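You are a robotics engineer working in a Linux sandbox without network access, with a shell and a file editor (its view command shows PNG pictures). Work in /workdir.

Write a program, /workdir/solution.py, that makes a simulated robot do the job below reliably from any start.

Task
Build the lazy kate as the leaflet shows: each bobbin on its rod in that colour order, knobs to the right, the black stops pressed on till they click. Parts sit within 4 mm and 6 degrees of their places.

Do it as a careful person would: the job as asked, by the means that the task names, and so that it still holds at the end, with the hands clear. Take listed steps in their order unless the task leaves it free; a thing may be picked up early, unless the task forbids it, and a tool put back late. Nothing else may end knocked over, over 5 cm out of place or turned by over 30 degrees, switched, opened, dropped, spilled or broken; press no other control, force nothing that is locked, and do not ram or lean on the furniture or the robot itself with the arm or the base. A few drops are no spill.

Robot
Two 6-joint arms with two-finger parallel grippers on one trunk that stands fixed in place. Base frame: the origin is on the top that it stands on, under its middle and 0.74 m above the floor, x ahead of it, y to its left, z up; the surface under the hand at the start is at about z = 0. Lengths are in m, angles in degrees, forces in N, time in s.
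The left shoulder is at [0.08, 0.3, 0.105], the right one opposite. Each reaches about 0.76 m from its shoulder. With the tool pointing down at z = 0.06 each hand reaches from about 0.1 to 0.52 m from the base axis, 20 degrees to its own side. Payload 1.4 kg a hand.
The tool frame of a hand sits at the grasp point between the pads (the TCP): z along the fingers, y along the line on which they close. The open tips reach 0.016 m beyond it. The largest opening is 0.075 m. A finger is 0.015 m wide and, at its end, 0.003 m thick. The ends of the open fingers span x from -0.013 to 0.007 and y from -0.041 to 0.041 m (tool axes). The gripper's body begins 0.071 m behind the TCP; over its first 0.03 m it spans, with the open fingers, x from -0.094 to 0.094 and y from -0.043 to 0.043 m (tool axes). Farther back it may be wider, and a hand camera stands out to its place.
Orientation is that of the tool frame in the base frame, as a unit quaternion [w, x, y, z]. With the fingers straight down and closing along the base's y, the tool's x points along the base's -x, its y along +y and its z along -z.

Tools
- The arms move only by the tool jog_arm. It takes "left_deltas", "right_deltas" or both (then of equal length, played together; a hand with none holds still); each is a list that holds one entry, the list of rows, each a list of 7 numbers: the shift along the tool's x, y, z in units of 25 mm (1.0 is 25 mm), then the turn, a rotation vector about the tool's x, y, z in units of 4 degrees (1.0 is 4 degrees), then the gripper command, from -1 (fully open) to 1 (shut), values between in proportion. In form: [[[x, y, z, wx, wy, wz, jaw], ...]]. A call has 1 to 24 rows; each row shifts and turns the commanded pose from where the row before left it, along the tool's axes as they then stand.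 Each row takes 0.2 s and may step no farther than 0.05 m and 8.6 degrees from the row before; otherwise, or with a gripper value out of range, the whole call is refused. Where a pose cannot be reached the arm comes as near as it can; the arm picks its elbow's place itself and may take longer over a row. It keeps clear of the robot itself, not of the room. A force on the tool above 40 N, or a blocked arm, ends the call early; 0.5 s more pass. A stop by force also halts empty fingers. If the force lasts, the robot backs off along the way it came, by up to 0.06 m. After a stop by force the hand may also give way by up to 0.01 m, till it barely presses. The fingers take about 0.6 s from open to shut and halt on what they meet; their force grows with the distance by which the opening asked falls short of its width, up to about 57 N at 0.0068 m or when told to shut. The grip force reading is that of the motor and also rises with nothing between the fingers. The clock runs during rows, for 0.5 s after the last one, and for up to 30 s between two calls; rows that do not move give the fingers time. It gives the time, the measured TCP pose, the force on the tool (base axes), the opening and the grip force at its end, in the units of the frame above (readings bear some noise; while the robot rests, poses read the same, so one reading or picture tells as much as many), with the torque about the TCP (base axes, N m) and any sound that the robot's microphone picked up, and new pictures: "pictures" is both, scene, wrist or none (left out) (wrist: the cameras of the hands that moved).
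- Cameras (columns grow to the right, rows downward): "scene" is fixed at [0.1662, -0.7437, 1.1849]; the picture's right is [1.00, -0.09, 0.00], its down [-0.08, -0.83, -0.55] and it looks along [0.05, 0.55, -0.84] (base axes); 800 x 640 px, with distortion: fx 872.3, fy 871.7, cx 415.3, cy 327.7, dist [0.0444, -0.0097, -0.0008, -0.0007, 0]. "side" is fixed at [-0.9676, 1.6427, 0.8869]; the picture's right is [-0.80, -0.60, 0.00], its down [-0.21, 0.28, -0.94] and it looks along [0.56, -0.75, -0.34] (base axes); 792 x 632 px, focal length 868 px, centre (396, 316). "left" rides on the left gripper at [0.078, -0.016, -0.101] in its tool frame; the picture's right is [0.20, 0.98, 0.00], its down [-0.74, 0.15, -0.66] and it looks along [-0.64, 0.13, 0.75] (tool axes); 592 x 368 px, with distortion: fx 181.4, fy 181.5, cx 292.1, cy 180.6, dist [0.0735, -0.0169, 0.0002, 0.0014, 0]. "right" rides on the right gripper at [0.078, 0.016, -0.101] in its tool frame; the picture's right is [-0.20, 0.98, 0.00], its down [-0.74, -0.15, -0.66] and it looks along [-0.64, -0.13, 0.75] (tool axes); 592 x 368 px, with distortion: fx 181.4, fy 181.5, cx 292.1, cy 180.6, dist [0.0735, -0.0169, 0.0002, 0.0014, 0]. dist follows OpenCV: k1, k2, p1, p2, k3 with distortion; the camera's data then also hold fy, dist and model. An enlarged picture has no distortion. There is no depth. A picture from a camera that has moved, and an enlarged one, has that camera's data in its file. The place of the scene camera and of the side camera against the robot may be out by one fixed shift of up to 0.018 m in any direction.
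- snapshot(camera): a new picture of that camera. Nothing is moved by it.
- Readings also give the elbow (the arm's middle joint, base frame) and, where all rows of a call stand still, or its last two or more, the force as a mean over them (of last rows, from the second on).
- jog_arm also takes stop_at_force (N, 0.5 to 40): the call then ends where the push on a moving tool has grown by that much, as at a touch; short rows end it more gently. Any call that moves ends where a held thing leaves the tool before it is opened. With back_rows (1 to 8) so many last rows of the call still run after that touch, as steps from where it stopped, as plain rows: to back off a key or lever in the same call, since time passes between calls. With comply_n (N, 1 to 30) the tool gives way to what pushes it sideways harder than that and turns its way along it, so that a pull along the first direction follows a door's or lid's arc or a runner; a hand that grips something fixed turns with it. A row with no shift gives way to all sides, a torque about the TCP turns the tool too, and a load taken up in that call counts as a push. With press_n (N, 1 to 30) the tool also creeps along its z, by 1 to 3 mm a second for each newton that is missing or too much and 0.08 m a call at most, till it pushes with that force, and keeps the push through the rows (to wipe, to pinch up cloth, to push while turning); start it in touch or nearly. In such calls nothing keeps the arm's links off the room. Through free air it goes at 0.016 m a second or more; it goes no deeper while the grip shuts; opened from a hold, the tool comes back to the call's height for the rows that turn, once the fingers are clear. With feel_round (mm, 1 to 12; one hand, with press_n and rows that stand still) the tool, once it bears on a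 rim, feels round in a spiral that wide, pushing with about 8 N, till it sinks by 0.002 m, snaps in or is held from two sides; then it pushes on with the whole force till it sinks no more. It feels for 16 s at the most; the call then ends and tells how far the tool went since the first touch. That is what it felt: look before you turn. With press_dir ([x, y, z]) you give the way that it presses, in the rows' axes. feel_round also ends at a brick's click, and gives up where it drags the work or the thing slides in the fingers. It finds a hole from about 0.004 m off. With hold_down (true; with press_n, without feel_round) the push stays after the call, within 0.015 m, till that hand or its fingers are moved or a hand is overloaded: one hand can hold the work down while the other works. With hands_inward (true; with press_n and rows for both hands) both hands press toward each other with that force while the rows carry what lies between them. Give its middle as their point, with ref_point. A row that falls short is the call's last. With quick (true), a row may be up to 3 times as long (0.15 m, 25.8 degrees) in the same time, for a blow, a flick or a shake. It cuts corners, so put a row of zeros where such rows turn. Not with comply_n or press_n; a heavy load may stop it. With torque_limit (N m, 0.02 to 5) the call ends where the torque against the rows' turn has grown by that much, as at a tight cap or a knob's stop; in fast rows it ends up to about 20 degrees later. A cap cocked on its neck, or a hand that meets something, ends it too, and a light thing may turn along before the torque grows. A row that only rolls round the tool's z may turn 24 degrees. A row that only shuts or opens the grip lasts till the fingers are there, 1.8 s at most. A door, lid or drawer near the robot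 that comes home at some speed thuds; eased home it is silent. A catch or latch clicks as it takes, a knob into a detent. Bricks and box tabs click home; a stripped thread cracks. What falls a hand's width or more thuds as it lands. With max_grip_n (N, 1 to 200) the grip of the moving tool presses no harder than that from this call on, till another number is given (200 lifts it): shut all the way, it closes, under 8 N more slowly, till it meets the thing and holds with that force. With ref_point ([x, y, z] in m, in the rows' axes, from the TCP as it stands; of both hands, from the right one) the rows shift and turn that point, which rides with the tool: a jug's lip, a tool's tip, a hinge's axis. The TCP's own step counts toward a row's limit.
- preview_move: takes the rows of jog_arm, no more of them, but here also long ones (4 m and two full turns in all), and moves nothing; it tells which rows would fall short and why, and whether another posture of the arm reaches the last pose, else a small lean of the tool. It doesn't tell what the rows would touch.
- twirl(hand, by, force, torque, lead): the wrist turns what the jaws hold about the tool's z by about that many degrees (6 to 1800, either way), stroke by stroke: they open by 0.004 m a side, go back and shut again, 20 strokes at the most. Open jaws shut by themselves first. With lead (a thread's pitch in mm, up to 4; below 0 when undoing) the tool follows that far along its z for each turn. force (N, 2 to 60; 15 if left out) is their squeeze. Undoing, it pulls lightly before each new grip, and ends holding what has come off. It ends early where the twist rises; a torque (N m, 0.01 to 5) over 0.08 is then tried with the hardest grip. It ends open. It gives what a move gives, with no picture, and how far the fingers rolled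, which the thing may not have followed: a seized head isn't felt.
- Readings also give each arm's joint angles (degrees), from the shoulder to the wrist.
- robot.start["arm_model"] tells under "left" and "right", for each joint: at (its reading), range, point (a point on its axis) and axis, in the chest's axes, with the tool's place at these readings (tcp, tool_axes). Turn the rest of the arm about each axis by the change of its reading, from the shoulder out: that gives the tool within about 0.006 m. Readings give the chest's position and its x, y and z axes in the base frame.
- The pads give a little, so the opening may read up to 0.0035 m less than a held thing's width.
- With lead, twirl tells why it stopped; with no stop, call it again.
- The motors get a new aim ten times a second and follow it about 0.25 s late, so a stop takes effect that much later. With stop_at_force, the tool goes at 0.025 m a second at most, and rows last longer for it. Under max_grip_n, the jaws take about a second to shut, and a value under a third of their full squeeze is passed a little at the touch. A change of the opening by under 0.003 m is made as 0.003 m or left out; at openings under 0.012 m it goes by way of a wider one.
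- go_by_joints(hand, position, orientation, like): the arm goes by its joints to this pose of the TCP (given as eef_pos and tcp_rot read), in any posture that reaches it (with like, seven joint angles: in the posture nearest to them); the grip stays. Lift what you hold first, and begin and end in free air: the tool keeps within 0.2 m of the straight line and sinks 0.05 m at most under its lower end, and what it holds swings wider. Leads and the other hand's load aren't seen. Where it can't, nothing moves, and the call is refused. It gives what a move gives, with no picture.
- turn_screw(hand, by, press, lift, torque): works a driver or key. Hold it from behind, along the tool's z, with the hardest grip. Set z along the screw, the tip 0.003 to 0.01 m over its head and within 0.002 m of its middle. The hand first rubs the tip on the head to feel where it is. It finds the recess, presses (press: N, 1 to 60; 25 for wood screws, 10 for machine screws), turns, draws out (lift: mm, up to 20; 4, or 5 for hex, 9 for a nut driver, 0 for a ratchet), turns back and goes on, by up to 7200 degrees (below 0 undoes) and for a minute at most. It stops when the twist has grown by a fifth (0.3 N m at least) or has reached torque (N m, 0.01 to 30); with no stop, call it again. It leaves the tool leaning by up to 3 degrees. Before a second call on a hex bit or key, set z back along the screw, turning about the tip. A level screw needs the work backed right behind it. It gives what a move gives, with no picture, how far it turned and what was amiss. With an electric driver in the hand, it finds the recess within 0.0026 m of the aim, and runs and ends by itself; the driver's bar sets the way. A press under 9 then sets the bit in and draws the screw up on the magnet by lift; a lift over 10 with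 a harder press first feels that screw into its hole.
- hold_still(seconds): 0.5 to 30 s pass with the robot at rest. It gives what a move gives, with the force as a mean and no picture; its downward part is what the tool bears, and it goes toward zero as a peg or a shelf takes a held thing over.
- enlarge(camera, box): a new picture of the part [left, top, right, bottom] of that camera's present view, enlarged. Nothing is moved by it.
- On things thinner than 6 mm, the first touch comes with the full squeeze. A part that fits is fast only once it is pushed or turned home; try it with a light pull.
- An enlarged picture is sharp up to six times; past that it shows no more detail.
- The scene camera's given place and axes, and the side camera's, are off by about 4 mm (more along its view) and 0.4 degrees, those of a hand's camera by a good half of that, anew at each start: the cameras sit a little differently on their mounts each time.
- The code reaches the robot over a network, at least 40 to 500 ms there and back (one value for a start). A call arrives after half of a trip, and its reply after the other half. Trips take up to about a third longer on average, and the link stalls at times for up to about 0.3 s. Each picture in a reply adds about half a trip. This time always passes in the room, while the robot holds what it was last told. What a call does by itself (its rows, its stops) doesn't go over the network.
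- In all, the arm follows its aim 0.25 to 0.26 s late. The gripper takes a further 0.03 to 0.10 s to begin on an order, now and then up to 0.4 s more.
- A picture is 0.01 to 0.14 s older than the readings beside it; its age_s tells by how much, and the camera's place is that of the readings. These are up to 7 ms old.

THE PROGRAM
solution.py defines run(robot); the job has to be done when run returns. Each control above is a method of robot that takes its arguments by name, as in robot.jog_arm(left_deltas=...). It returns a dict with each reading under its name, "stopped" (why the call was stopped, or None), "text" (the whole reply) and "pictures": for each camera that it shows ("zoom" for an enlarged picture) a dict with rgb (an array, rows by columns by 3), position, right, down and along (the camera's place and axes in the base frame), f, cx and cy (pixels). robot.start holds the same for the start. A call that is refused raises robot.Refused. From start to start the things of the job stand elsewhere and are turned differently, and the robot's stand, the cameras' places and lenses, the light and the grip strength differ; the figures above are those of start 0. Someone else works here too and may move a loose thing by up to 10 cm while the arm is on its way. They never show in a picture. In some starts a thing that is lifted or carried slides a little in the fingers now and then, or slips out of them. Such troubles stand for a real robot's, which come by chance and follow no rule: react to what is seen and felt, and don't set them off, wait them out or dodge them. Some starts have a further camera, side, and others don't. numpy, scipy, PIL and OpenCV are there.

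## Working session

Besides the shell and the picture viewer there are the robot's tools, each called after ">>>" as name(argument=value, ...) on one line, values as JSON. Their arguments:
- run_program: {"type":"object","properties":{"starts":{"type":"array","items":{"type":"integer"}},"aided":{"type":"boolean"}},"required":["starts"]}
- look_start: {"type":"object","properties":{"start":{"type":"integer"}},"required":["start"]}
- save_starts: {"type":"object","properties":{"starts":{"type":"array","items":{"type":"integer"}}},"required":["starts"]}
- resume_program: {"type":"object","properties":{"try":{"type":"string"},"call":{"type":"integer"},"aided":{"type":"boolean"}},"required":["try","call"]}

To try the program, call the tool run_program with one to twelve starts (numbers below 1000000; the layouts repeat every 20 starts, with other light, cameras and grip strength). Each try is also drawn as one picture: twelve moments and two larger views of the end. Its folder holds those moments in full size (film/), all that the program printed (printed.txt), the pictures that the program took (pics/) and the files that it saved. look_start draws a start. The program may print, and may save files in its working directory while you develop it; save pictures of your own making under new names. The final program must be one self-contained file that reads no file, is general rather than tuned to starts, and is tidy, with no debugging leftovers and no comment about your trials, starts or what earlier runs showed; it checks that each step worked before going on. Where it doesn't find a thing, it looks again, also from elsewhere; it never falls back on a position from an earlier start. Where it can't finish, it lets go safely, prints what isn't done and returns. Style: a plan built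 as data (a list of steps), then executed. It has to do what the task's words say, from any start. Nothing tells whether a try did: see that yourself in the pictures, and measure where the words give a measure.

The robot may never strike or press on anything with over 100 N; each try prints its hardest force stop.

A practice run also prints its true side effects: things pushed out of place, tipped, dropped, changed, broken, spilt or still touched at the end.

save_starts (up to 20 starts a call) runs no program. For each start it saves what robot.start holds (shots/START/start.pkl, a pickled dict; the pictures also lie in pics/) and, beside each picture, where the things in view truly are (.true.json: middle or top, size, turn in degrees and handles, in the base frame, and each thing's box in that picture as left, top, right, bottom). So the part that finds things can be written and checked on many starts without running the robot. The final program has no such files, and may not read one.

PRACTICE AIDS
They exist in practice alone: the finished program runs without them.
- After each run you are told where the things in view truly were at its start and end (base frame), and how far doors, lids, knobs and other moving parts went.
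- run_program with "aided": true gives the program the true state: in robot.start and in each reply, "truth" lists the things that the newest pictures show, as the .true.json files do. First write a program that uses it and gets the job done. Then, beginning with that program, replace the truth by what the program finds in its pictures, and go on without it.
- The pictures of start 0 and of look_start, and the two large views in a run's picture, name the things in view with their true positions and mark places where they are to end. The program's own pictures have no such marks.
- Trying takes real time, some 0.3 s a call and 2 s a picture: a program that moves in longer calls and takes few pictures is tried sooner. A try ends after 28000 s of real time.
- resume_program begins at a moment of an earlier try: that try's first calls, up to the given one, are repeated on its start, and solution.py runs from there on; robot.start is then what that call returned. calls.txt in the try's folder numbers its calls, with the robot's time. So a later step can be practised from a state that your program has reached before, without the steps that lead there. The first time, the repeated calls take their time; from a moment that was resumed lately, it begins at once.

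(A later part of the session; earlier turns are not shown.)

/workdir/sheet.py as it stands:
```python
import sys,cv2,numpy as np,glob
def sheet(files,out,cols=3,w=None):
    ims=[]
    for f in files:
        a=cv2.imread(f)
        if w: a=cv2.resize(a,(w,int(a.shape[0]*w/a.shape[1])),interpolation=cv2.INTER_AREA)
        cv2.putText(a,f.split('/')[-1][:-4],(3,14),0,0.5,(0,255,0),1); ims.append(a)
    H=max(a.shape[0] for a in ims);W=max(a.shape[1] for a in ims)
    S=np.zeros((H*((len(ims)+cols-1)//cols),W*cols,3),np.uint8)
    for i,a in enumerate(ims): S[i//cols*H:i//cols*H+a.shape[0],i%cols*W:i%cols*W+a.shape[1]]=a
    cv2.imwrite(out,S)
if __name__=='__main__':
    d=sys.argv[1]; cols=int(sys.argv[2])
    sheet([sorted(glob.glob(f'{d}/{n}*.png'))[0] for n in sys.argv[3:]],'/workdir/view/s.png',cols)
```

```bash
cd /workdir && for s in 148 149 150 151; do echo == $s; grep -E "MISCHIEF|sought|WAY|set down|SETBACK|STOP|check post|meet the" runs/025_start$s/log.txt | cut -c1-170 | uniq; done
```

```text
== 148
MISCHIEF drop red bobbin 247 [293.9  27.1 125.3] 0.71
SETBACK thread the red bobbin dropped
sought red bobbin [354.4  97.7  53.3] [354.6  98.   52.4] [0.04, -0.1, 0.99] -0.02 0.7275449101796407
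SETBACK thread the red bobbin the red bobbin isn't seen where the fingers should have it
set down red bobbin [ 0.3  6.1 -1.  -2.2 -8.7  1.3] 6.015761720041257
set down red bobbin [-0.9  6.  -0.2 -1.7 -8.6  1.2] 6.0329251466775675
set down red bobbin [ 0.3  5.3 -2.5 -0.7 -9.1  0.3] 5.28030963125721
MISCHIEF drop far stop 381 [388.5 149.6  78.4] 0.54
SETBACK press the far stop on dropped
sought far stop [381.6 213.9  13.1] [378.  212.7  15.8] [-0.13, 0.99, 0.04] -0.86 0.6336633663366337
MISCHIEF drop post 521 [363.5 150.7  95.6] 0.36
SETBACK plant the guide post dropped
sought post [352.4  67.2  33.7] [330.4  36.4  35.8] [-0.06, 0.04, 1.0] 1.0 0.47619047619047616
SETBACK plant the guide post the post lies where the fingers can't get at it
== 149
MISCHIEF drop right board 23 [368.6 262.8 147.9] 0.47
SETBACK stand the right board in its slot dropped
sought right board [361.4 352.9  34.8] [360.8 353.   35. ] [1.0, -0.02, 0.0] 0.78 0.7635239567233385
MISCHIEF drop red bobbin 291 [358.4 198.9 131.6] 0.4
SETBACK thread the red bobbin dropped
sought red bobbin [398.5 263.9  32.6] [398.2 263.2  33.7] [0.02, -1.0, 0.0] 0.67 0.752046783625731
sought post [400.4 378.   53.8] [400.5 377.9  52.4] [0.08, 0.14, 0.99] 0.99 0.6190476190476191
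check post [-0.4 -0.9  0.6 -0.5  0.2 -0.7] [(44, 91), (9, 33)]
check post [-0.2 -0.4  0.9 -0.6 -0.2 -0.7] [(52, 83), (52, 85)]
check post [-0.2 -0.5  0.7 -0.6 -0.2 -0.9] [(43, 53), (30, 53)]
== 150
MISCHIEF drop left board 58 [368.5 127.9 140.7] 0.57
SETBACK stand the left board in its slot dropped
sought left board [370.3 189.7  38.2] [371.9 189.6  38.1] [1.0, -0.0, -0.0] 1.0 0.8111111111111111
MISCHIEF drop middle rod 214 [ 340.5 -366.1   59.8] 0.28
SETBACK start the middle rod dropped
sought middle rod [ 324.8 -360.6   30.5] [ 325.9 -361.4   28.3] [0.01, 1.0, 0.01] -0.08 0.8375870069605569
MISCHIEF drop yellow bobbin 274 [249.1 105.6 131.3] 0.22
SETBACK thread the yellow bobbin dropped
sought yellow bobbin [235.7 122.5  35. ] [236.2 122.2  34.2] [0.01, -1.0, 0.01] 0.78 0.7639225181598063
MISCHIEF drop post 551 [333.9  56.7  94.1] 0.47
SETBACK plant the guide post dropped
sought post [369.7 108.2  52.5] [370.6 107.8  49.8] [0.01, 0.0, 1.0] 1.0 0.6561514195583596
check post [ 0.4  0.5  0.2 -0.  -0.3  0.7] [(46, 77), (20, 57)]
check post [ 0.4  0.2  0.3 -0.8 -0.   0.3] [(68, 86), (46, 77)]
check post [ 0.4  0.2  0.3 -0.8 -0.1  0.3] [(44, 51), (25, 52)]
== 151
MISCHIEF drop left board 61 [364.1 201.1 149.3] 0.54
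SETBACK stand the left board in its slot dropped
sought left board [403.7 230.8  39.2] [405.  231.7  38.2] [0.99, -0.13, -0.0] 0.94 0.7662337662337663
WAY [('left', 12, 12, 0, 12)] [12. -0. 41.  0.  0.  0.]
set down left board [ 0.  -0.1  1.2 -0.3 -0.   0.1] 1.1731958486760619
MISCHIEF drop teal bobbin 173 [385.6  52.4 129.1] 0.65
SETBACK thread the teal bobbin dropped
sought teal bobbin [358.9 118.1  43.6] [358.1 116.9  43.2] [-0.11, 0.96, -0.24] 0.97 0.8053333333333333
MISCHIEF drop near rod 329 [ 290.6 -229.    64.5] 0.62
SETBACK start the near rod dropped
sought near rod [ 336.6 -207.2   21.9] [ 335.9 -208.3   24.4] [-0.0, 0.99, -0.17] 0.43 0.765375854214123
MISCHIEF drop post 565 [201.3  11.3  75.5] 0.83
SETBACK plant the guide post dropped
sought post [204.6 -11.4  32.8] [204.  -12.   35.3] [-0.15, -0.99, -0.02] -0.02 0.6223404255319149
WAY [('right', 42, 12, 0, -14)] [  0.1  96.9 -10.    0.   -0.  -30. ]
sought post [204.2 -10.7  32.6] [204.2 -12.2  34.1] [-0.15, -0.99, -0.02] -0.02 0.6178861788617886
SETBACK plant the guide post the post lies where the fingers can't get at it
```

```bash
cd /workdir && cat sh2.py; ls runs/025_start151/fit | tail -12 | tr '\n' ' '; echo; ls runs/025_start145/fit | tail -6| tr '\n' ' '; echo; ls runs/025_start147/fit | tail -22| tr '\n' ' '; echo; grep -E "approach|fits" runs/025_start151/log.txt | tail -6;  grep -E "fits" runs/025_start148/log.txt | tail -2; ls runs/025_start1{41,45,48,51}/state* | sort | awk -F/ '{a[$2]=$3} END{for(k in a) print k,a[k]}'
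python3 - <<'E'
import cv2,glob,numpy as np
ims=[]
for s,k in ((145,-2),(151,-2),(151,-3),(148,-7)):
    f=sorted(glob.glob(f'runs/025_start{s}/pics/*zoom*.png'))
    ims.append(cv2.resize(cv2.imread(f[k]),(592,368)))
cv2.imwrite('view/s.png',np.vstack([np.hstack(ims[:2]),np.hstack(ims[2:])]))
E
```

```text
import sys
from sheet import sheet
d='/workdir/runs/'+sys.argv[1]+'/fit/'
sheet([d+n+'.png' for n in sys.argv[3:]],'/workdir/view/s.png',int(sys.argv[2]))
595_0right.png 595_0right_r.png 595_1right.png 595_1right_r.png 598_0right.png 601_0right.png 604_0right.png 606_0scene.png 609_0right.png 612_0right.png 615_0right.png 617_0scene.png 
131_0left.png 133_0scene.png 137_0left.png 140_0left.png 143_0left.png 145_0scene.png 
642_1right.png 642_1right_r.png 645_0left.png 645_0left_r.png 645_1right.png 645_1right_r.png 653_0left.png 653_0left_r.png 653_1right.png 653_1right_r.png 663_0left.png 663_0left_r.png 663_1right.png 663_1right_r.png 667_0left.png 667_0left_r.png 667_1right.png 667_1right_r.png 671_0left.png 671_0left_r.png 671_1right.png 671_1right_r.png 
approach post [(26, 31), (74, 94)] [0.4 0.3]
fits [(96, np.float64(0.65)), (86, np.float64(0.62)), (101, np.float64(0.66)), (20, np.float64(0.44)), (75, np.float64(0.61)), (-13, np.float64(0.34)), (45, np.float64(0.56)), (-40, np.float64(0.27))]
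fits [(80, np.float64(0.61)), (76, np.float64(0.6)), (61, np.float64(0.57)), (55, np.float64(0.57)), (66, np.float64(0.57)), (88, np.float64(0.62))]
approach post [(28, 48), (50, 129)] [2.2 1.5]
fits [(78, np.float64(0.6)), (75, np.float64(0.59)), (89, np.float64(0.63)), (-7, np.float64(0.36)), (-30, np.float64(0.31)), (-35, np.float64(0.28)), (-37, np.float64(0.27)), (57, np.float64(0.57))]
fits [(84, np.float64(0.62)), (75, np.float64(0.6)), (57, np.float64(0.57)), (69, np.float64(0.62)), (45, np.float64(0.53)), (82, np.float64(0.61))]
fits [(-7, np.float64(0.32)), (-10, np.float64(0.31)), (-9, np.float64(0.28)), (6, np.float64(0.43)), (-5, np.float64(0.33)), (-26, np.float64(0.18)), (-23, np.float64(0.25)), (-3, np.float64(0.34))]
fits [(7, np.float64(0.47)), (1, np.float64(0.33)), (-3, np.float64(0.22)), (-1, np.float64(0.26)), (-3, np.float64(0.25)), (7, np.float64(0.48))]
025_start141 state_663.pkl
025_start151 state_619.pkl
025_start145 state_146.pkl
025_start148 state_547.pkl
```

View /workdir/view/s.png

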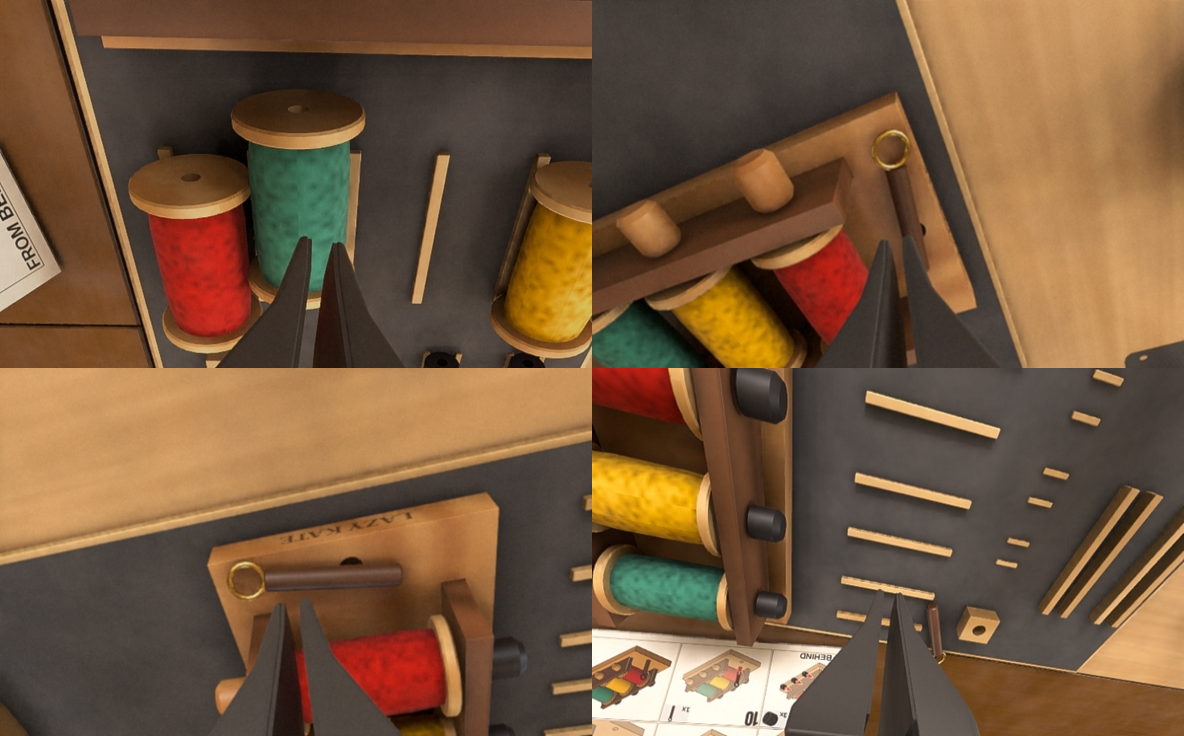

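```bash
cd /workdir; cp -r src src_v20; wc -l src/*.py; ls; cat src/f_kit.py
```

```text
   124 src/a_geometry.py
   161 src/b_shapes.py
   114 src/c_parts.py
   454 src/d_vision.py
   328 src/e_arms.py
   169 src/f_kit.py
   147 src/g_watching.py
   288 src/h_handling.py
   348 src/i_job.py
  2133 total
__pycache__
build.py
cal1.py
cal2.py
cal3.py
cal4.py
cams.pkl
common.py
dev.py
dev2.py
dims.json
drops.py
ed.py
exp_lib.py
f1.txt
f2.txt
fake.py
final_v1.py
harness.py
hook.py
kin0.py
lg.sh
lint.py
misses.py
o1.txt
o2.txt
off.py
pics
resume.txt
runs
sh2.py
shares.py
sheet.py
shots
skimage_free.py
solution.py
src
src_v1
src_v14
src_v15
src_v16
src_v17
src_v18
src_v19
src_v20
start0
stats.sh
t1.py
t10.py
t11.py
t12.py
t13.py
t14.py
t15.py
t16.py
t17.py
t18.py
t19.py
t2.py
t20.py
t21.py
t22.py
t23.py
t24.py
t25.py
t26.py
t3.py
t4.py
t5.py
t6.py
t7.py
t8.py
t9.py
truth_all.txt
view
x1.py
x2.py
x3.py
x4.py
x5.py
x6.py
x7.py
x8.py
x9.py


# ---------------------------------------------------------------- the kit

def end_grasp(side, lean, room):
    """Fingertips round a knob or a stop, leaning away from the board that will be `room` from its middle."""
    sin, cos = np.sin(lean * DEG), np.cos(lean * DEG)
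    height = 7 * sin + 16 * cos - 6
    edge = 5.2 * cos + 16 * sin + (19 - height - 5.2 * sin + 16 * cos) * np.tan(max(42 - lean, 0) * DEG)
    return shift(0, side * (edge + 2 - room), height) @ aim(-90 * side, -lean * side)


def blunt_grasp(lean):
    """Fingertips round a knob, with their straight edges towards the board."""
    sin, cos = np.sin(lean * DEG), np.cos(lean * DEG)
    return shift(0, 9 - 7 * cos - 16 * sin, 5.2 * sin + 16 * cos - 6) @ aim(-90, lean)


def tip_grasp(depth, yaw, lean):
    """Fingertips that reach so deep below the origin, closing across the y axis and leaning along it."""
    sin, cos = np.sin(lean * DEG), np.cos(lean * DEG)
    return shift(0, -16 * sin, 7 * abs(sin) + 16 * cos - depth) @ aim(yaw, lean)


SAME, ABOUT_FACE = np.eye(4), turn(Z, 180)
ROLLS = [turn(Y, angle) for angle in sorted({*range(-40, 41, 10), *range(-160, 181, 20)}, key=abs)]


@dataclass(eq=False)
class Hold:
    """A part's width in the jaws, the pose of the tool on it, and by how many degrees the jaws are out of square with it."""
    width: float
    grasp: np.ndarray
    tilt: float = 0

    @property
    def opening(self):
        return min(self.width + 14, FULL_OPENING)


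def board_holds(places, leans, tilts):
    """Holds on a board by its faces, from either long edge, and by its long edges, from either face."""
    return [hold for x, lean, tilt, over in product(places, leans, tilts, (SAME, turn(X, 180))) for hold in (
        Hold(12, over @ shift(x, 0, 22) @ turn(X, tilt) @ aim(0, 0, lean), tilt),
        Hold(62, over @ shift(x) @ turn(X, 90 + tilt) @ turn(Z, -90) @ tip_grasp(4 + abs(tilt) / 6, 90, lean), tilt))]


@dataclass(eq=False)
class Kind:
    """What parts of one kind have in common."""
    play: tuple  # how far off its seat it may seem: millimetres each way, and degrees
    turns: list  # the turns that leave it as it is
    axis: np.ndarray = None  # its long or round axis
    headroom: float = 0  # how far above a grasp the fingers are clear of it
    holds: list = ()  # to put it in its seat by, best first
    odd_holds: list = ()  # to move it by where it lies amiss
    last_holds: list = ()  # to get it out of a tight place
    rests: list = (SAME,)  # the ways in which it may be set down
    twins: list = ()  # the turns that hardly change its outline
    shows: float = 0.38  # the least share of its edges that shows when it is held


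BASE = Kind(play=(1, 1, 1, 1), turns=[SAME])
BOARD = Kind(
    play=(3.5, 3.5, 3.2, 4), turns=[SAME, ABOUT_FACE], axis=X, headroom=42,
    holds=[Hold(12, shift(x, 0, 17) @ aim(0, 0, lean)) for x, lean in ((-10, 15), (-20, 22), (-30, 28), (0, 5))],
    odd_holds=board_holds((0, -40, 40, -70, 70), (0, 20, -20), [0]),
    last_holds=board_holds(range(-90, 91, 20), (0, 18, -18, 35, -35), (0, 12, -12)),
    rests=[SAME, turn(X, 90), turn(X, -90)], twins=[turn(X, 180)])
BOBBIN = Kind(
    play=(4.5, 9, 5.5, 4), turns=ROLLS + [ABOUT_FACE @ roll for roll in ROLLS], axis=Y, headroom=52,
    holds=[Hold(44, shift(y=7) @ aim(-90, lean)) for lean in (-33, -26, -18, -10)],
    odd_holds=[Hold(44, shift(y=7) @ aim(-90, lean)) for lean in (-10, -25, -40, -50)])
ROD = Kind(
    play=(4, 6, 4, 4), turns=ROLLS, axis=Y, headroom=30,
    holds=[Hold(22, grasp) for grasp in (end_grasp(-1, 25, 12), end_grasp(-1, 20, 12), blunt_grasp(24), blunt_grasp(18),
                                         end_grasp(-1, 15, 12), blunt_grasp(30))],
    odd_holds=[Hold(22, tip_grasp(6, yaw, lean)) for lean in (0, 20, -20) for yaw in (90, -90)])
STOP = Kind(
    play=(4, 6, 4, 5), turns=ROLLS, axis=Y, headroom=30,
    holds=[Hold(22, end_grasp(1, lean, 9.6)) for lean in (38, 45, 30, 24)],
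    odd_holds=[Hold(22, tip_grasp(6, yaw, lean)) for lean in (0, 20, -20, 35, -35, 45, -45, 52, -52) for yaw in (90, -90)],
    twins=[ABOUT_FACE])
POST = Kind(
    play=(3.5, 3.5, 4, 6), turns=[SAME, ABOUT_FACE], axis=Z, headroom=62, shows=0.22,
    holds=[Hold(12, shift(z=36) @ aim(-90, lean) @ shift(-1, 0, -16)) for lean in (-20, -28, -10, 0)],
    odd_holds=[Hold(12, shift(z=42) @ turn(Z, spin) @ turn(X, 90) @ tip_grasp(4, yaw, lean)) for spin in range(0, 180, 15)
               for yaw, lean in ((-90, -45), (90, -35), (90, 0), (-90, 0), (90, 20), (-90, 20))],
    rests=[SAME, turn(Y, 90), turn(Y, -90)], twins=[turn(Z, spin) for spin in (30, 60, 90, 120, 150)])

# Slides in the fingers that are tried when a held part isn't seen where it was: millimetres down, degrees round.
SLIDES = [(0, -21), (0, -14), (0, -7), (0, 7), (0, 14), (0, 21), (10, 0), (20, 0)]

BOARD_Z = SLOT_FLOOR + 31
ROD_Z = BOARD_Z + HOLE_Z
KNOB_Y = -SLOT_Y - 6 - 12
STOP_Y = SLOT_Y + 6 + 10
FAR, MIDDLE, NEAR = SLOT_X + HOLE_PITCH, SLOT_X, SLOT_X - HOLE_PITCH


def drawn(tip_y, x=0.0, z=0.0):
    """A rod against its seat when its tip is there, swivelled in the right board's hole."""
    hole, lever = shift(y=-SLOT_Y - KNOB_Y), max(tip_y + SLOT_Y, 50)
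    return hole @ turn(X, z / lever / DEG) @ turn(Z, -x / lever / DEG) @ inv(hole) @ shift(y=tip_y - ROD_TIP - KNOB_Y)


# Each part: its kind and shape, its cradle (against the tray) and its seat (against the base).
KIT = {
    "base": (BASE, base_shape(), (0, 0, 18), (0, 0, 0)),
    "right board": (BOARD, board_shape(), (2, 335, 39), (SLOT_X, -SLOT_Y, BOARD_Z)),
    "left board": (BOARD, board_shape(), (2, 395, 39), (SLOT_X, SLOT_Y, BOARD_Z)),
    "teal bobbin": (BOBBIN, bobbin_shape("teal"), (6.6, 165, 34.4), (FAR, 0, ROD_Z)),
    "yellow bobbin": (BOBBIN, bobbin_shape("yellow"), (-83.4, 165, 34.4), (MIDDLE, 0, ROD_Z)),
    "red bobbin": (BOBBIN, bobbin_shape("red"), (96.6, 165, 34.4), (NEAR, 0, ROD_Z)),
    "far rod": (ROD, rod_shape(), (-72.8, -376.8, 26.8), (FAR, KNOB_Y, ROD_Z)),
    "middle rod": (ROD, rod_shape(), (2.2, -376.8, 26.8), (MIDDLE, KNOB_Y, ROD_Z)),
    "near rod": (ROD, rod_shape(), (77.2, -376.8, 26.8), (NEAR, KNOB_Y, ROD_Z)),
    "far stop": (STOP, stop_shape(), (14.2, 265.5, 18.5), (FAR, STOP_Y, ROD_Z)),
    "middle stop": (STOP, stop_shape(), (-40.8, 265.5, 18.5), (MIDDLE, STOP_Y, ROD_Z)),
    "near stop": (STOP, stop_shape(), (-95.8, 265.5, 18.5), (NEAR, STOP_Y, ROD_Z)),
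    "post": (POST, post_shape(), (92.2, 265.1, 10), (POST_X, 0, POST_FLOOR)),
}


class Part(Node):
    """A part of the kit. `lay` is where it was picked up, `grasp` the tool's pose on it, `placing` its turn in its seat."""

    def __init__(self, name, kind, shape, cradle, seat, tray):
        super().__init__(name, shift(*cradle), shape, tray)
        self.kind, self.cradle, self.seat = kind, self.local, shift(*seat)
        self.round, self.clicked, self.astray = kind.axis is Y, False, False
        self.lay, self.placing, self.grasp = self.local, SAME, SAME

    def middle(self):
        return apply(self.T, self.shape.middle)

    def lost(self):
        return self.T[2, 3] < -1

    def corners(self, margin=0):
        """The corners of a box round it, in the base frame."""
        return apply(self.T, self.shape.middle + SIGNS * (np.ptp(self.shape.skin, axis=0) / 2 + margin * MM))

    def resting(self, spot, attitude):
        """Its pose when it rests, turned so, with its middle above a spot."""
        return pose(spot - apply(attitude, self.shape.middle) * (1, 1, 0) - apply(attitude, self.shape.skin)[:, 2].min() * Z) @ attitude

    def askew(self):
        """Whether it has slid far from where the fingers took it."""
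        return bool(np.any(np.greater(gap(inv(self.local), self.grasp), (12, 14))))

    def miss(self):
        """How far it is from its seat: millimetres and degrees, in the base's axes."""
        T = inv(self.base.T @ self.seat) @ self.T
        if self.round:
            T = level(T)
        return min((pose_twist(T @ symmetry) / spread(1, 1) for symmetry in self.kind.turns),
                   key=lambda twist: np.linalg.norm(twist[3:]))

    def tip(self):
        """A rod's tip: millimetres aside of its seat, to the left of the base's middle and above its seat."""
        return (apply(inv(self.base.T) @ self.T, ROD_TIP * MM * Y) - self.seat[:3, 3] * (1, 0, 1)) / MM

    def lodged(self):
        """Whether it is at its seat or, being a rod, in its hole in the right board."""
        if self.kind is not ROD:
            return np.linalg.norm(self.miss()[:3]) < 15
        hole = (inv(self.T) @ self.base.T @ self.seat @ shift(y=-SLOT_Y - KNOB_Y))[:3, 3] / MM
        return np.hypot(hole[0], hole[2]) < 8 and self.tip()[1] > -SLOT_Y - 1.5
```

```bash
cd /workdir; cat src/h_handling.py
```

```text
# ---------------------------------------------------------------- handling the parts

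# A hand takes a part, which has the pose `start`, by one of its kind's holds; `grasp` is the tool's pose on the part.
Take = namedtuple("Take", "rating hand hold grasp start")

SPOTS = [(SLOT_X, 0, BASE_TOP), (SLOT_X, 22, BASE_TOP), (0, 97, -BASE_TOP), (-30, -125, -BASE_TOP), (0, -165, -BASE_TOP),
         (0, 232, -BASE_TOP)]
SNUG, TIGHT = -14, -40  # the ratings of grasps at which the fingers just graze something, and have to nudge it aside
HEADINGS = [turn(Z, angle) for angle in sorted(range(-150, 181, 30), key=abs)]


class Handler(Watcher):
    def suit(self, hand, part, hold, poses, room, headroom=0, ignore=None):
        """The best way for the hand to have this hold on the part at these poses, of those that its turns allow."""
        best = Take(-np.inf, hand, hold, SAME, poses[0])
        roll = inv(poses[0]) @ level(poses[0]) if part.round else SAME
        for symmetry in part.kind.turns:
            cost, grasp = min(np.linalg.norm(rotvec(symmetry)) / (20 * DEG), 4), roll @ symmetry @ hold.grasp
            if best.rating < 12 - cost and (poses[0] @ grasp)[2, 2] < -0.4:
                tools = [T @ grasp for T in poses] + [backed(poses[0] @ grasp, headroom)] * (headroom > 0)
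                rating = self.rating(hand, tools, ignore or [part, *self.arms], hold.opening, room) - cost
                best = best._replace(rating=rating, grasp=grasp) if rating > best.rating else best
        return best

    def plan_grasp(self, hand, part, stations, start, least):
        """The take of the part at `start` that also suits the way into its seat, and its turn there; or None."""
        seats, plans = [self.base.T @ part.seat @ station for station in stations], []
        for order, hold in enumerate(part.kind.holds):
            take = self.suit(hand, part, hold, [start], 3, part.kind.headroom)
            if take.rating > least:
                leave = self.suit(hand, part, hold, seats, 2)
                plans.append((take.rating + leave.rating - min(order, 8), take, leave.grasp @ inv(take.grasp)))
                if take.rating + leave.rating > 22:
                    break
        best = max(plans, key=lambda plan: plan[0], default=[-np.inf])
        return best[1:] if best[0] > -60 else None

    def take(self, part, take):
        """Shut the fingers on the part if a close look shows it about where it was supposed; tells whether they have it."""
        hand, supposed, headroom = take.hand, part.T, part.kind.headroom
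        hand.asked_opening, hand.width = take.hold.opening, take.hold.width
        self.travel(hand, backed(supposed @ take.grasp, headroom))
        self.world.loosen(part, spread((1, 1, 0.3), (0.3, 0.3, 1)), pose(supposed[:3, 3]))
        self.look((hand.camera,), (hand.camera, part.corners(6), 4))
        self.refit(part, spread((6, 6, 0.5), (0.5, 0.5, 6)), pose(supposed[:3, 3]))
        if part.kind is BOARD:
            self.refit(part, spread((6, 0.5, 0.5), 0.3), guesses=[part.T @ shift(x) for x in range(-96, 97, 12)], toll=0.37)
        log("approach", part.name, self.support.counts[part], np.array(gap(part.T, supposed)))
        if np.any(np.greater(gap(part.T, supposed), (9, 7))):
            return False
        if not self.support.share(part) > 0.5:
            if part.parent is not hand.other:
                self.lose(part)
            return False
        self.move({hand: [backed(part.T @ take.grasp, mm) for mm in (headroom, 8, 1)]}, 8)
        self.settle(hand, part.T @ take.grasp, 1.3, 1)
        self.grip(hand, 0)
        if not hand.grips():
            raise Setback(f"the fingers missed the {part.name}")
        if not part.lodged():
            part.lay = inv(self.tray.T) @ part.T
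        self.world.hand_over(part, hand)
        doubt = spread(0.8, 1.2 + 0.7 * abs(take.hold.tilt) * part.kind.axis)
        self.world.loosen(part, doubt, pose(hand.T[:3, 3], part.T[:3, :3]))
        hand.held, part.grasp, part.astray = part, take.grasp, False
        return True

    def grasp(self, hand, part, stations):
        """Find the part, get it to lie as the hand needs it, and shut the fingers on it."""
        for _ in range(6):
            if part.lost():
                self.seek(part)
                self.park(hand.other)
            in_order = part.lodged() or gap(part.T, self.tray.T @ part.cradle)[0] < 15
            plan = self.plan_grasp(hand, part, stations, part.T, -75 if in_order else SNUG)
            if not plan:
                self.rearrange(hand, part, stations)
                self.park(hand.other)
            elif self.take(part, plan[0]):
                part.placing = plan[1]
                return
        raise Setback(f"the {part.name} can't be taken up")

    def lift(self, hand):
        self.move({hand: [hand.feasible(shift(z=26) @ hand.T, 1)]}, 7)
        self.look((hand.camera, hand.held.corners(12), 3), (self.scene, hand.held.corners(12), 6))

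    def fetch(self, hand, part, stations):
        """Get the part well into the fingers and off its place; one that has slid far in them is taken anew."""
        if hand.held is part and part.round and part.askew():
            self.put_back(hand)
        if hand.held is part:
            return
        self.grasp(hand, part, stations)
        self.lift(hand)
        if not part.round and part.askew():
            self.put_back(hand)
            raise Setback(f"the {part.name} slid in the fingers")

    def free(self, part, T, mm):
        """Whether the part would be so far from all other things at this pose."""
        return self.room(apply(T, part.shape.skin), [part, *self.arms], mm + 1) > mm

    def handing(self, part, giving, hold):
        """A take by this hold out of the giving hand, with both hands leaning alike over the base; or None."""
        giver, taker = giving.hand, giving.hand.other
        giver.asked_opening, taker.asked_opening = giving.hold.width, hold.opening
        for grasp in (symmetry @ hold.grasp for symmetry in part.kind.turns):
            a, b = giving.grasp[:3, 2], grasp[:3, 2]
            fingers = apply(grasp, gripper_shape(hold.opening).skin)
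            if abs(a @ b) > 0.7 or gripper_shape(giving.hold.width).distance(fingers, giving.grasp, 9 * MM) < 8 * MM:
                continue
            up, left = -unit(a + b), giver.side * unit(b - a)
            between = pose((giving.grasp[:3, 3] + grasp[:3, 3]) / 2, np.c_[np.cross(left, up), left, up])
            for lean, yaw in product((15, 0, 30), (0, -25, 25)):
                start = self.base.T @ shift(-20, 0, 150) @ turn(Y, -lean) @ turn(Z, yaw) @ inv(between)
                tools = start @ giving.grasp, start @ grasp
                if self.rating(giver, tools[:1], [part, *self.arms], giving.hold.width, 15) > 8 and self.free(part, start, 20):
                    rating = self.rating(taker, [tools[1], backed(tools[1], part.kind.headroom)], [part, *self.arms], hold.opening, 15)
                    with giver.supposed_at(tools[0]), taker.supposed_at(tools[1]):
                        if rating > 8 and self.elbow_room() > 15:
                            return Take(rating, taker, hold, grasp, start)
        return None

    def options(self, holds):
        return [(hand, hold) for hand, hold in product(self.hands, holds) if not hand.held]

    def takes(self, part, start, options, least):
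        """The takes of the part at a pose by these hands and holds that are good enough, best first."""
        takes = (self.suit(hand, part, hold, [start], 3, part.kind.headroom) for hand, hold in options)
        return sorted((take for take in takes if take.rating > least), key=lambda take: (abs(take.hold.tilt) / 2 - take.rating) // 7)

    def carries(self, part, start, least, tried):
        """The untried ways to get the part from a pose into a hand: by one take, and then by two."""
        options = self.options(part.kind.odd_holds)
        takes = self.takes(part, start, [option for option in options if option not in tried], least)
        for take in takes:
            tried.add((take.hand, take.hold))
            yield [take]
        for giving, (hand, hold) in product(takes, options):
            if hand is not giving.hand and (hand, hold) not in tried and (take := self.handing(part, giving, hold)):
                tried.add((hand, hold))
                yield [giving, take]

    def plan_move(self, worker, part, stations):
        """The takes and the rest of a move after which the part lies as the worker needs it, or else more handily."""
        def reaches(take, rest):
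            return self.suit(take.hand, part, take.hold, [shift(z=abs(take.hold.tilt)) @ rest], 3, part.kind.headroom).rating > 0

        @cache
        def serves(index):
            return self.plan_grasp(worker, part, stations, rests[index], 0) is not None

        def goal(take):
            return next((rest for index, rest in enumerate(rests) if serves(index) and reaches(take, rest)), None)

        rests = [self.base.T @ part.resting(np.array(spot) * MM, heading @ attitude)
                 for heading, attitude, spot in product(HEADINGS, part.kind.rests, SPOTS)]
        rests, carries, tried = [T for T in rests if self.free(part, shift(z=6) @ T, 5.5)], [], set()
        for takes in self.carries(part, part.T, SNUG, tried):
            carries.append(takes)
            if (rest := goal(takes[-1])) is not None:
                return takes, rest
        for rest in rests:
            takes = next((takes for takes in carries if reaches(takes[-1], rest)), None)
            if takes and any(goal(onward[-1]) is not None for onward in self.carries(part, rest, 0, tried)):
                return takes, rest
        if not carries:
            for take in self.takes(part, part.T, self.options([*part.kind.odd_holds, *part.kind.last_holds]), TIGHT):
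                if (rest := next((rest for rest in rests if reaches(take, rest)), None)) is not None:
                    return [take], rest
        raise Unreachable(f"the {part.name} lies where the fingers can't get at it")

    def rearrange(self, worker, part, stations):
        """Move a part that lies amiss to a free place, by way of the other hand if one hand can't turn it far enough."""
        (first, *handings), rest = self.plan_move(worker, part, stations)
        log("WAY", [(t.hand.name, [*part.kind.odd_holds, *part.kind.last_holds].index(t.hold), t.hold.width, t.hold.tilt, round(t.rating)) for t in (first, *handings)], tw(inv(self.base.T) @ rest))
        self.park(first.hand.other, part.middle())
        if not self.take(part, first):
            return
        try:
            self.lift(first.hand)
            for second in handings:
                self.travel(first.hand, second.start @ first.grasp)
                self.look(*((hand.camera,) for hand in self.hands))
                if not self.take(part, second):
                    raise Setback(f"the {part.name} couldn't be handed over")
                part.lay = inv(self.tray.T) @ rest
                self.withdraw(first.hand)
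                self.look((second.hand.camera, part.corners(12), 3), (first.hand.camera,))
                self.park(first.hand)
            part.lay = inv(self.tray.T) @ rest
            self.put_back(part.parent)
        finally:
            part.astray = True

    def put_back(self, hand):
        """Set the held part down where it is to lie, feeling for what is below it."""
        part = hand.held
        poses = [self.tray.T @ part.lay @ symmetry @ inv(part.local) for symmetry in part.kind.turns]
        goal = hand.feasible(max(poses, key=lambda T: self.rating(hand, [shift(z=8) @ T, shift(z=30) @ T])
                                 - gap(T, hand.T)[1] / 20), 2)
        if gap(hand.T, goal)[0] > 30:
            self.travel(hand, hand.feasible(shift(z=26) @ goal, 1))
        for aside in (0, 1.5, -1.5):
            above = hand.feasible(shift(z=15) @ goal @ shift(y=aside), 1)
            self.move({hand: [above]}, 5)
            self.settle(hand, above, 1, 1.5)
            self.lower(hand, 30)
            log("set down", part.name, tw(inv(self.tray.T @ part.lay) @ part.T), (hand.T[2, 3] - goal[2, 3]) / MM)
            if hand.T[2, 3] < goal[2, 3] + 6 * MM:
                break
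        self.withdraw(hand)
        self.world.put(part, self.tray, part.lay, spread((1.5, 3, 0.5), (1, 0.1, 2)))

    def release(self, hand, deviation):
        """Leave the held part to the base."""
        self.world.hand_over(hand.held, self.base)
        self.world.loosen(hand.held, deviation)
        self.withdraw(hand)

    def withdraw(self, hand):
        """Open the fingers and draw them off the part."""
        part, hand.held = hand.held, None
        if part.parent is hand:
            self.world.hand_over(part, self.tray)
        away = backed(hand.T, part.kind.headroom)
        self.grip(hand, hand.width + 12)
        self.move({hand: [hand.feasible(away, 1)]}, 10)

    def holding(self, part, offset=np.eye(4)):
        """The pose of the hand at which the part that it holds is offset so from its seat."""
        return self.base.T @ part.seat @ offset @ part.placing @ inv(part.local)

    def line_up(self, part, offset, shots, point=np.eye(4), mm=0.9, degrees=0.6):
        """Look and correct till a point of the held part is where it belongs at this offset from its seat."""
        def miss():
            return np.array(gap(part.T @ point, self.holding(part, offset) @ part.local @ point))

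        hand = part.parent
        for attempt in range(4):
            self.world.loosen(part, spread(0.15, 0.15))
            self.look(*shots())
            seen = miss()
            if part.round and part.askew() and seen[0] > 8:
                raise Setback(f"the {part.name} has slid in the fingers")
            self.settle(hand, self.holding(part, offset), mm, degrees, part.local @ point)
            log("line up", part.name, seen, miss(), self.support.counts[part])
            if np.all(seen < (4, 2.5)) and np.all(miss() < (1.5 * mm + 0.3 * attempt, 2 * degrees + 0.3 * attempt)):
                return
        raise Setback(f"the {part.name} couldn't be lined up")

    def bear_down(self, part, newtons):
        """Press the held part onto its seat, and ease off."""
        hand = part.parent
        self.move({hand: [hand.pushing(self.holding(part), -newtons * Z, part.T[:3, 3])] * 3}, 4)
        self.move({hand: [hand.T]}, 6)

    def recover(self):
        """After a setback: give up as lost what has left the fingers away from its seat; set down what lies amiss in them."""
        for hand in self.hands:
            part = hand.held
            if part and not hand.grips():
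                hand.held = None
                log("LOST", part.name, hand.T[:3, 3] / MM, part.lodged())
                self.world.hand_over(part, self.base)
                self.world.loosen(part, spread(2, 2))
                if not part.lodged():
                    self.lose(part)
                self.grip(hand, hand.width + 14)
            elif part and part.astray and not part.lodged():
                self.put_back(hand)
            elif not part and hand.asked_opening == 0:
                self.grip(hand, hand.opening + 14)

    def let_go(self):
        """Leave each held part in its seat, or else where it was picked up, or else on what is below it."""
        for hand in self.hands:
            with suppress(*self.troubles):
                self.recover()
                if hand.held and not hand.held.lodged():
                    self.put_back(hand)
            with suppress(*self.troubles):
                if hand.held:
                    self.lower(hand, 0 if hand.held.lodged() else 200)
                    self.release(hand, spread(2, 2))
```

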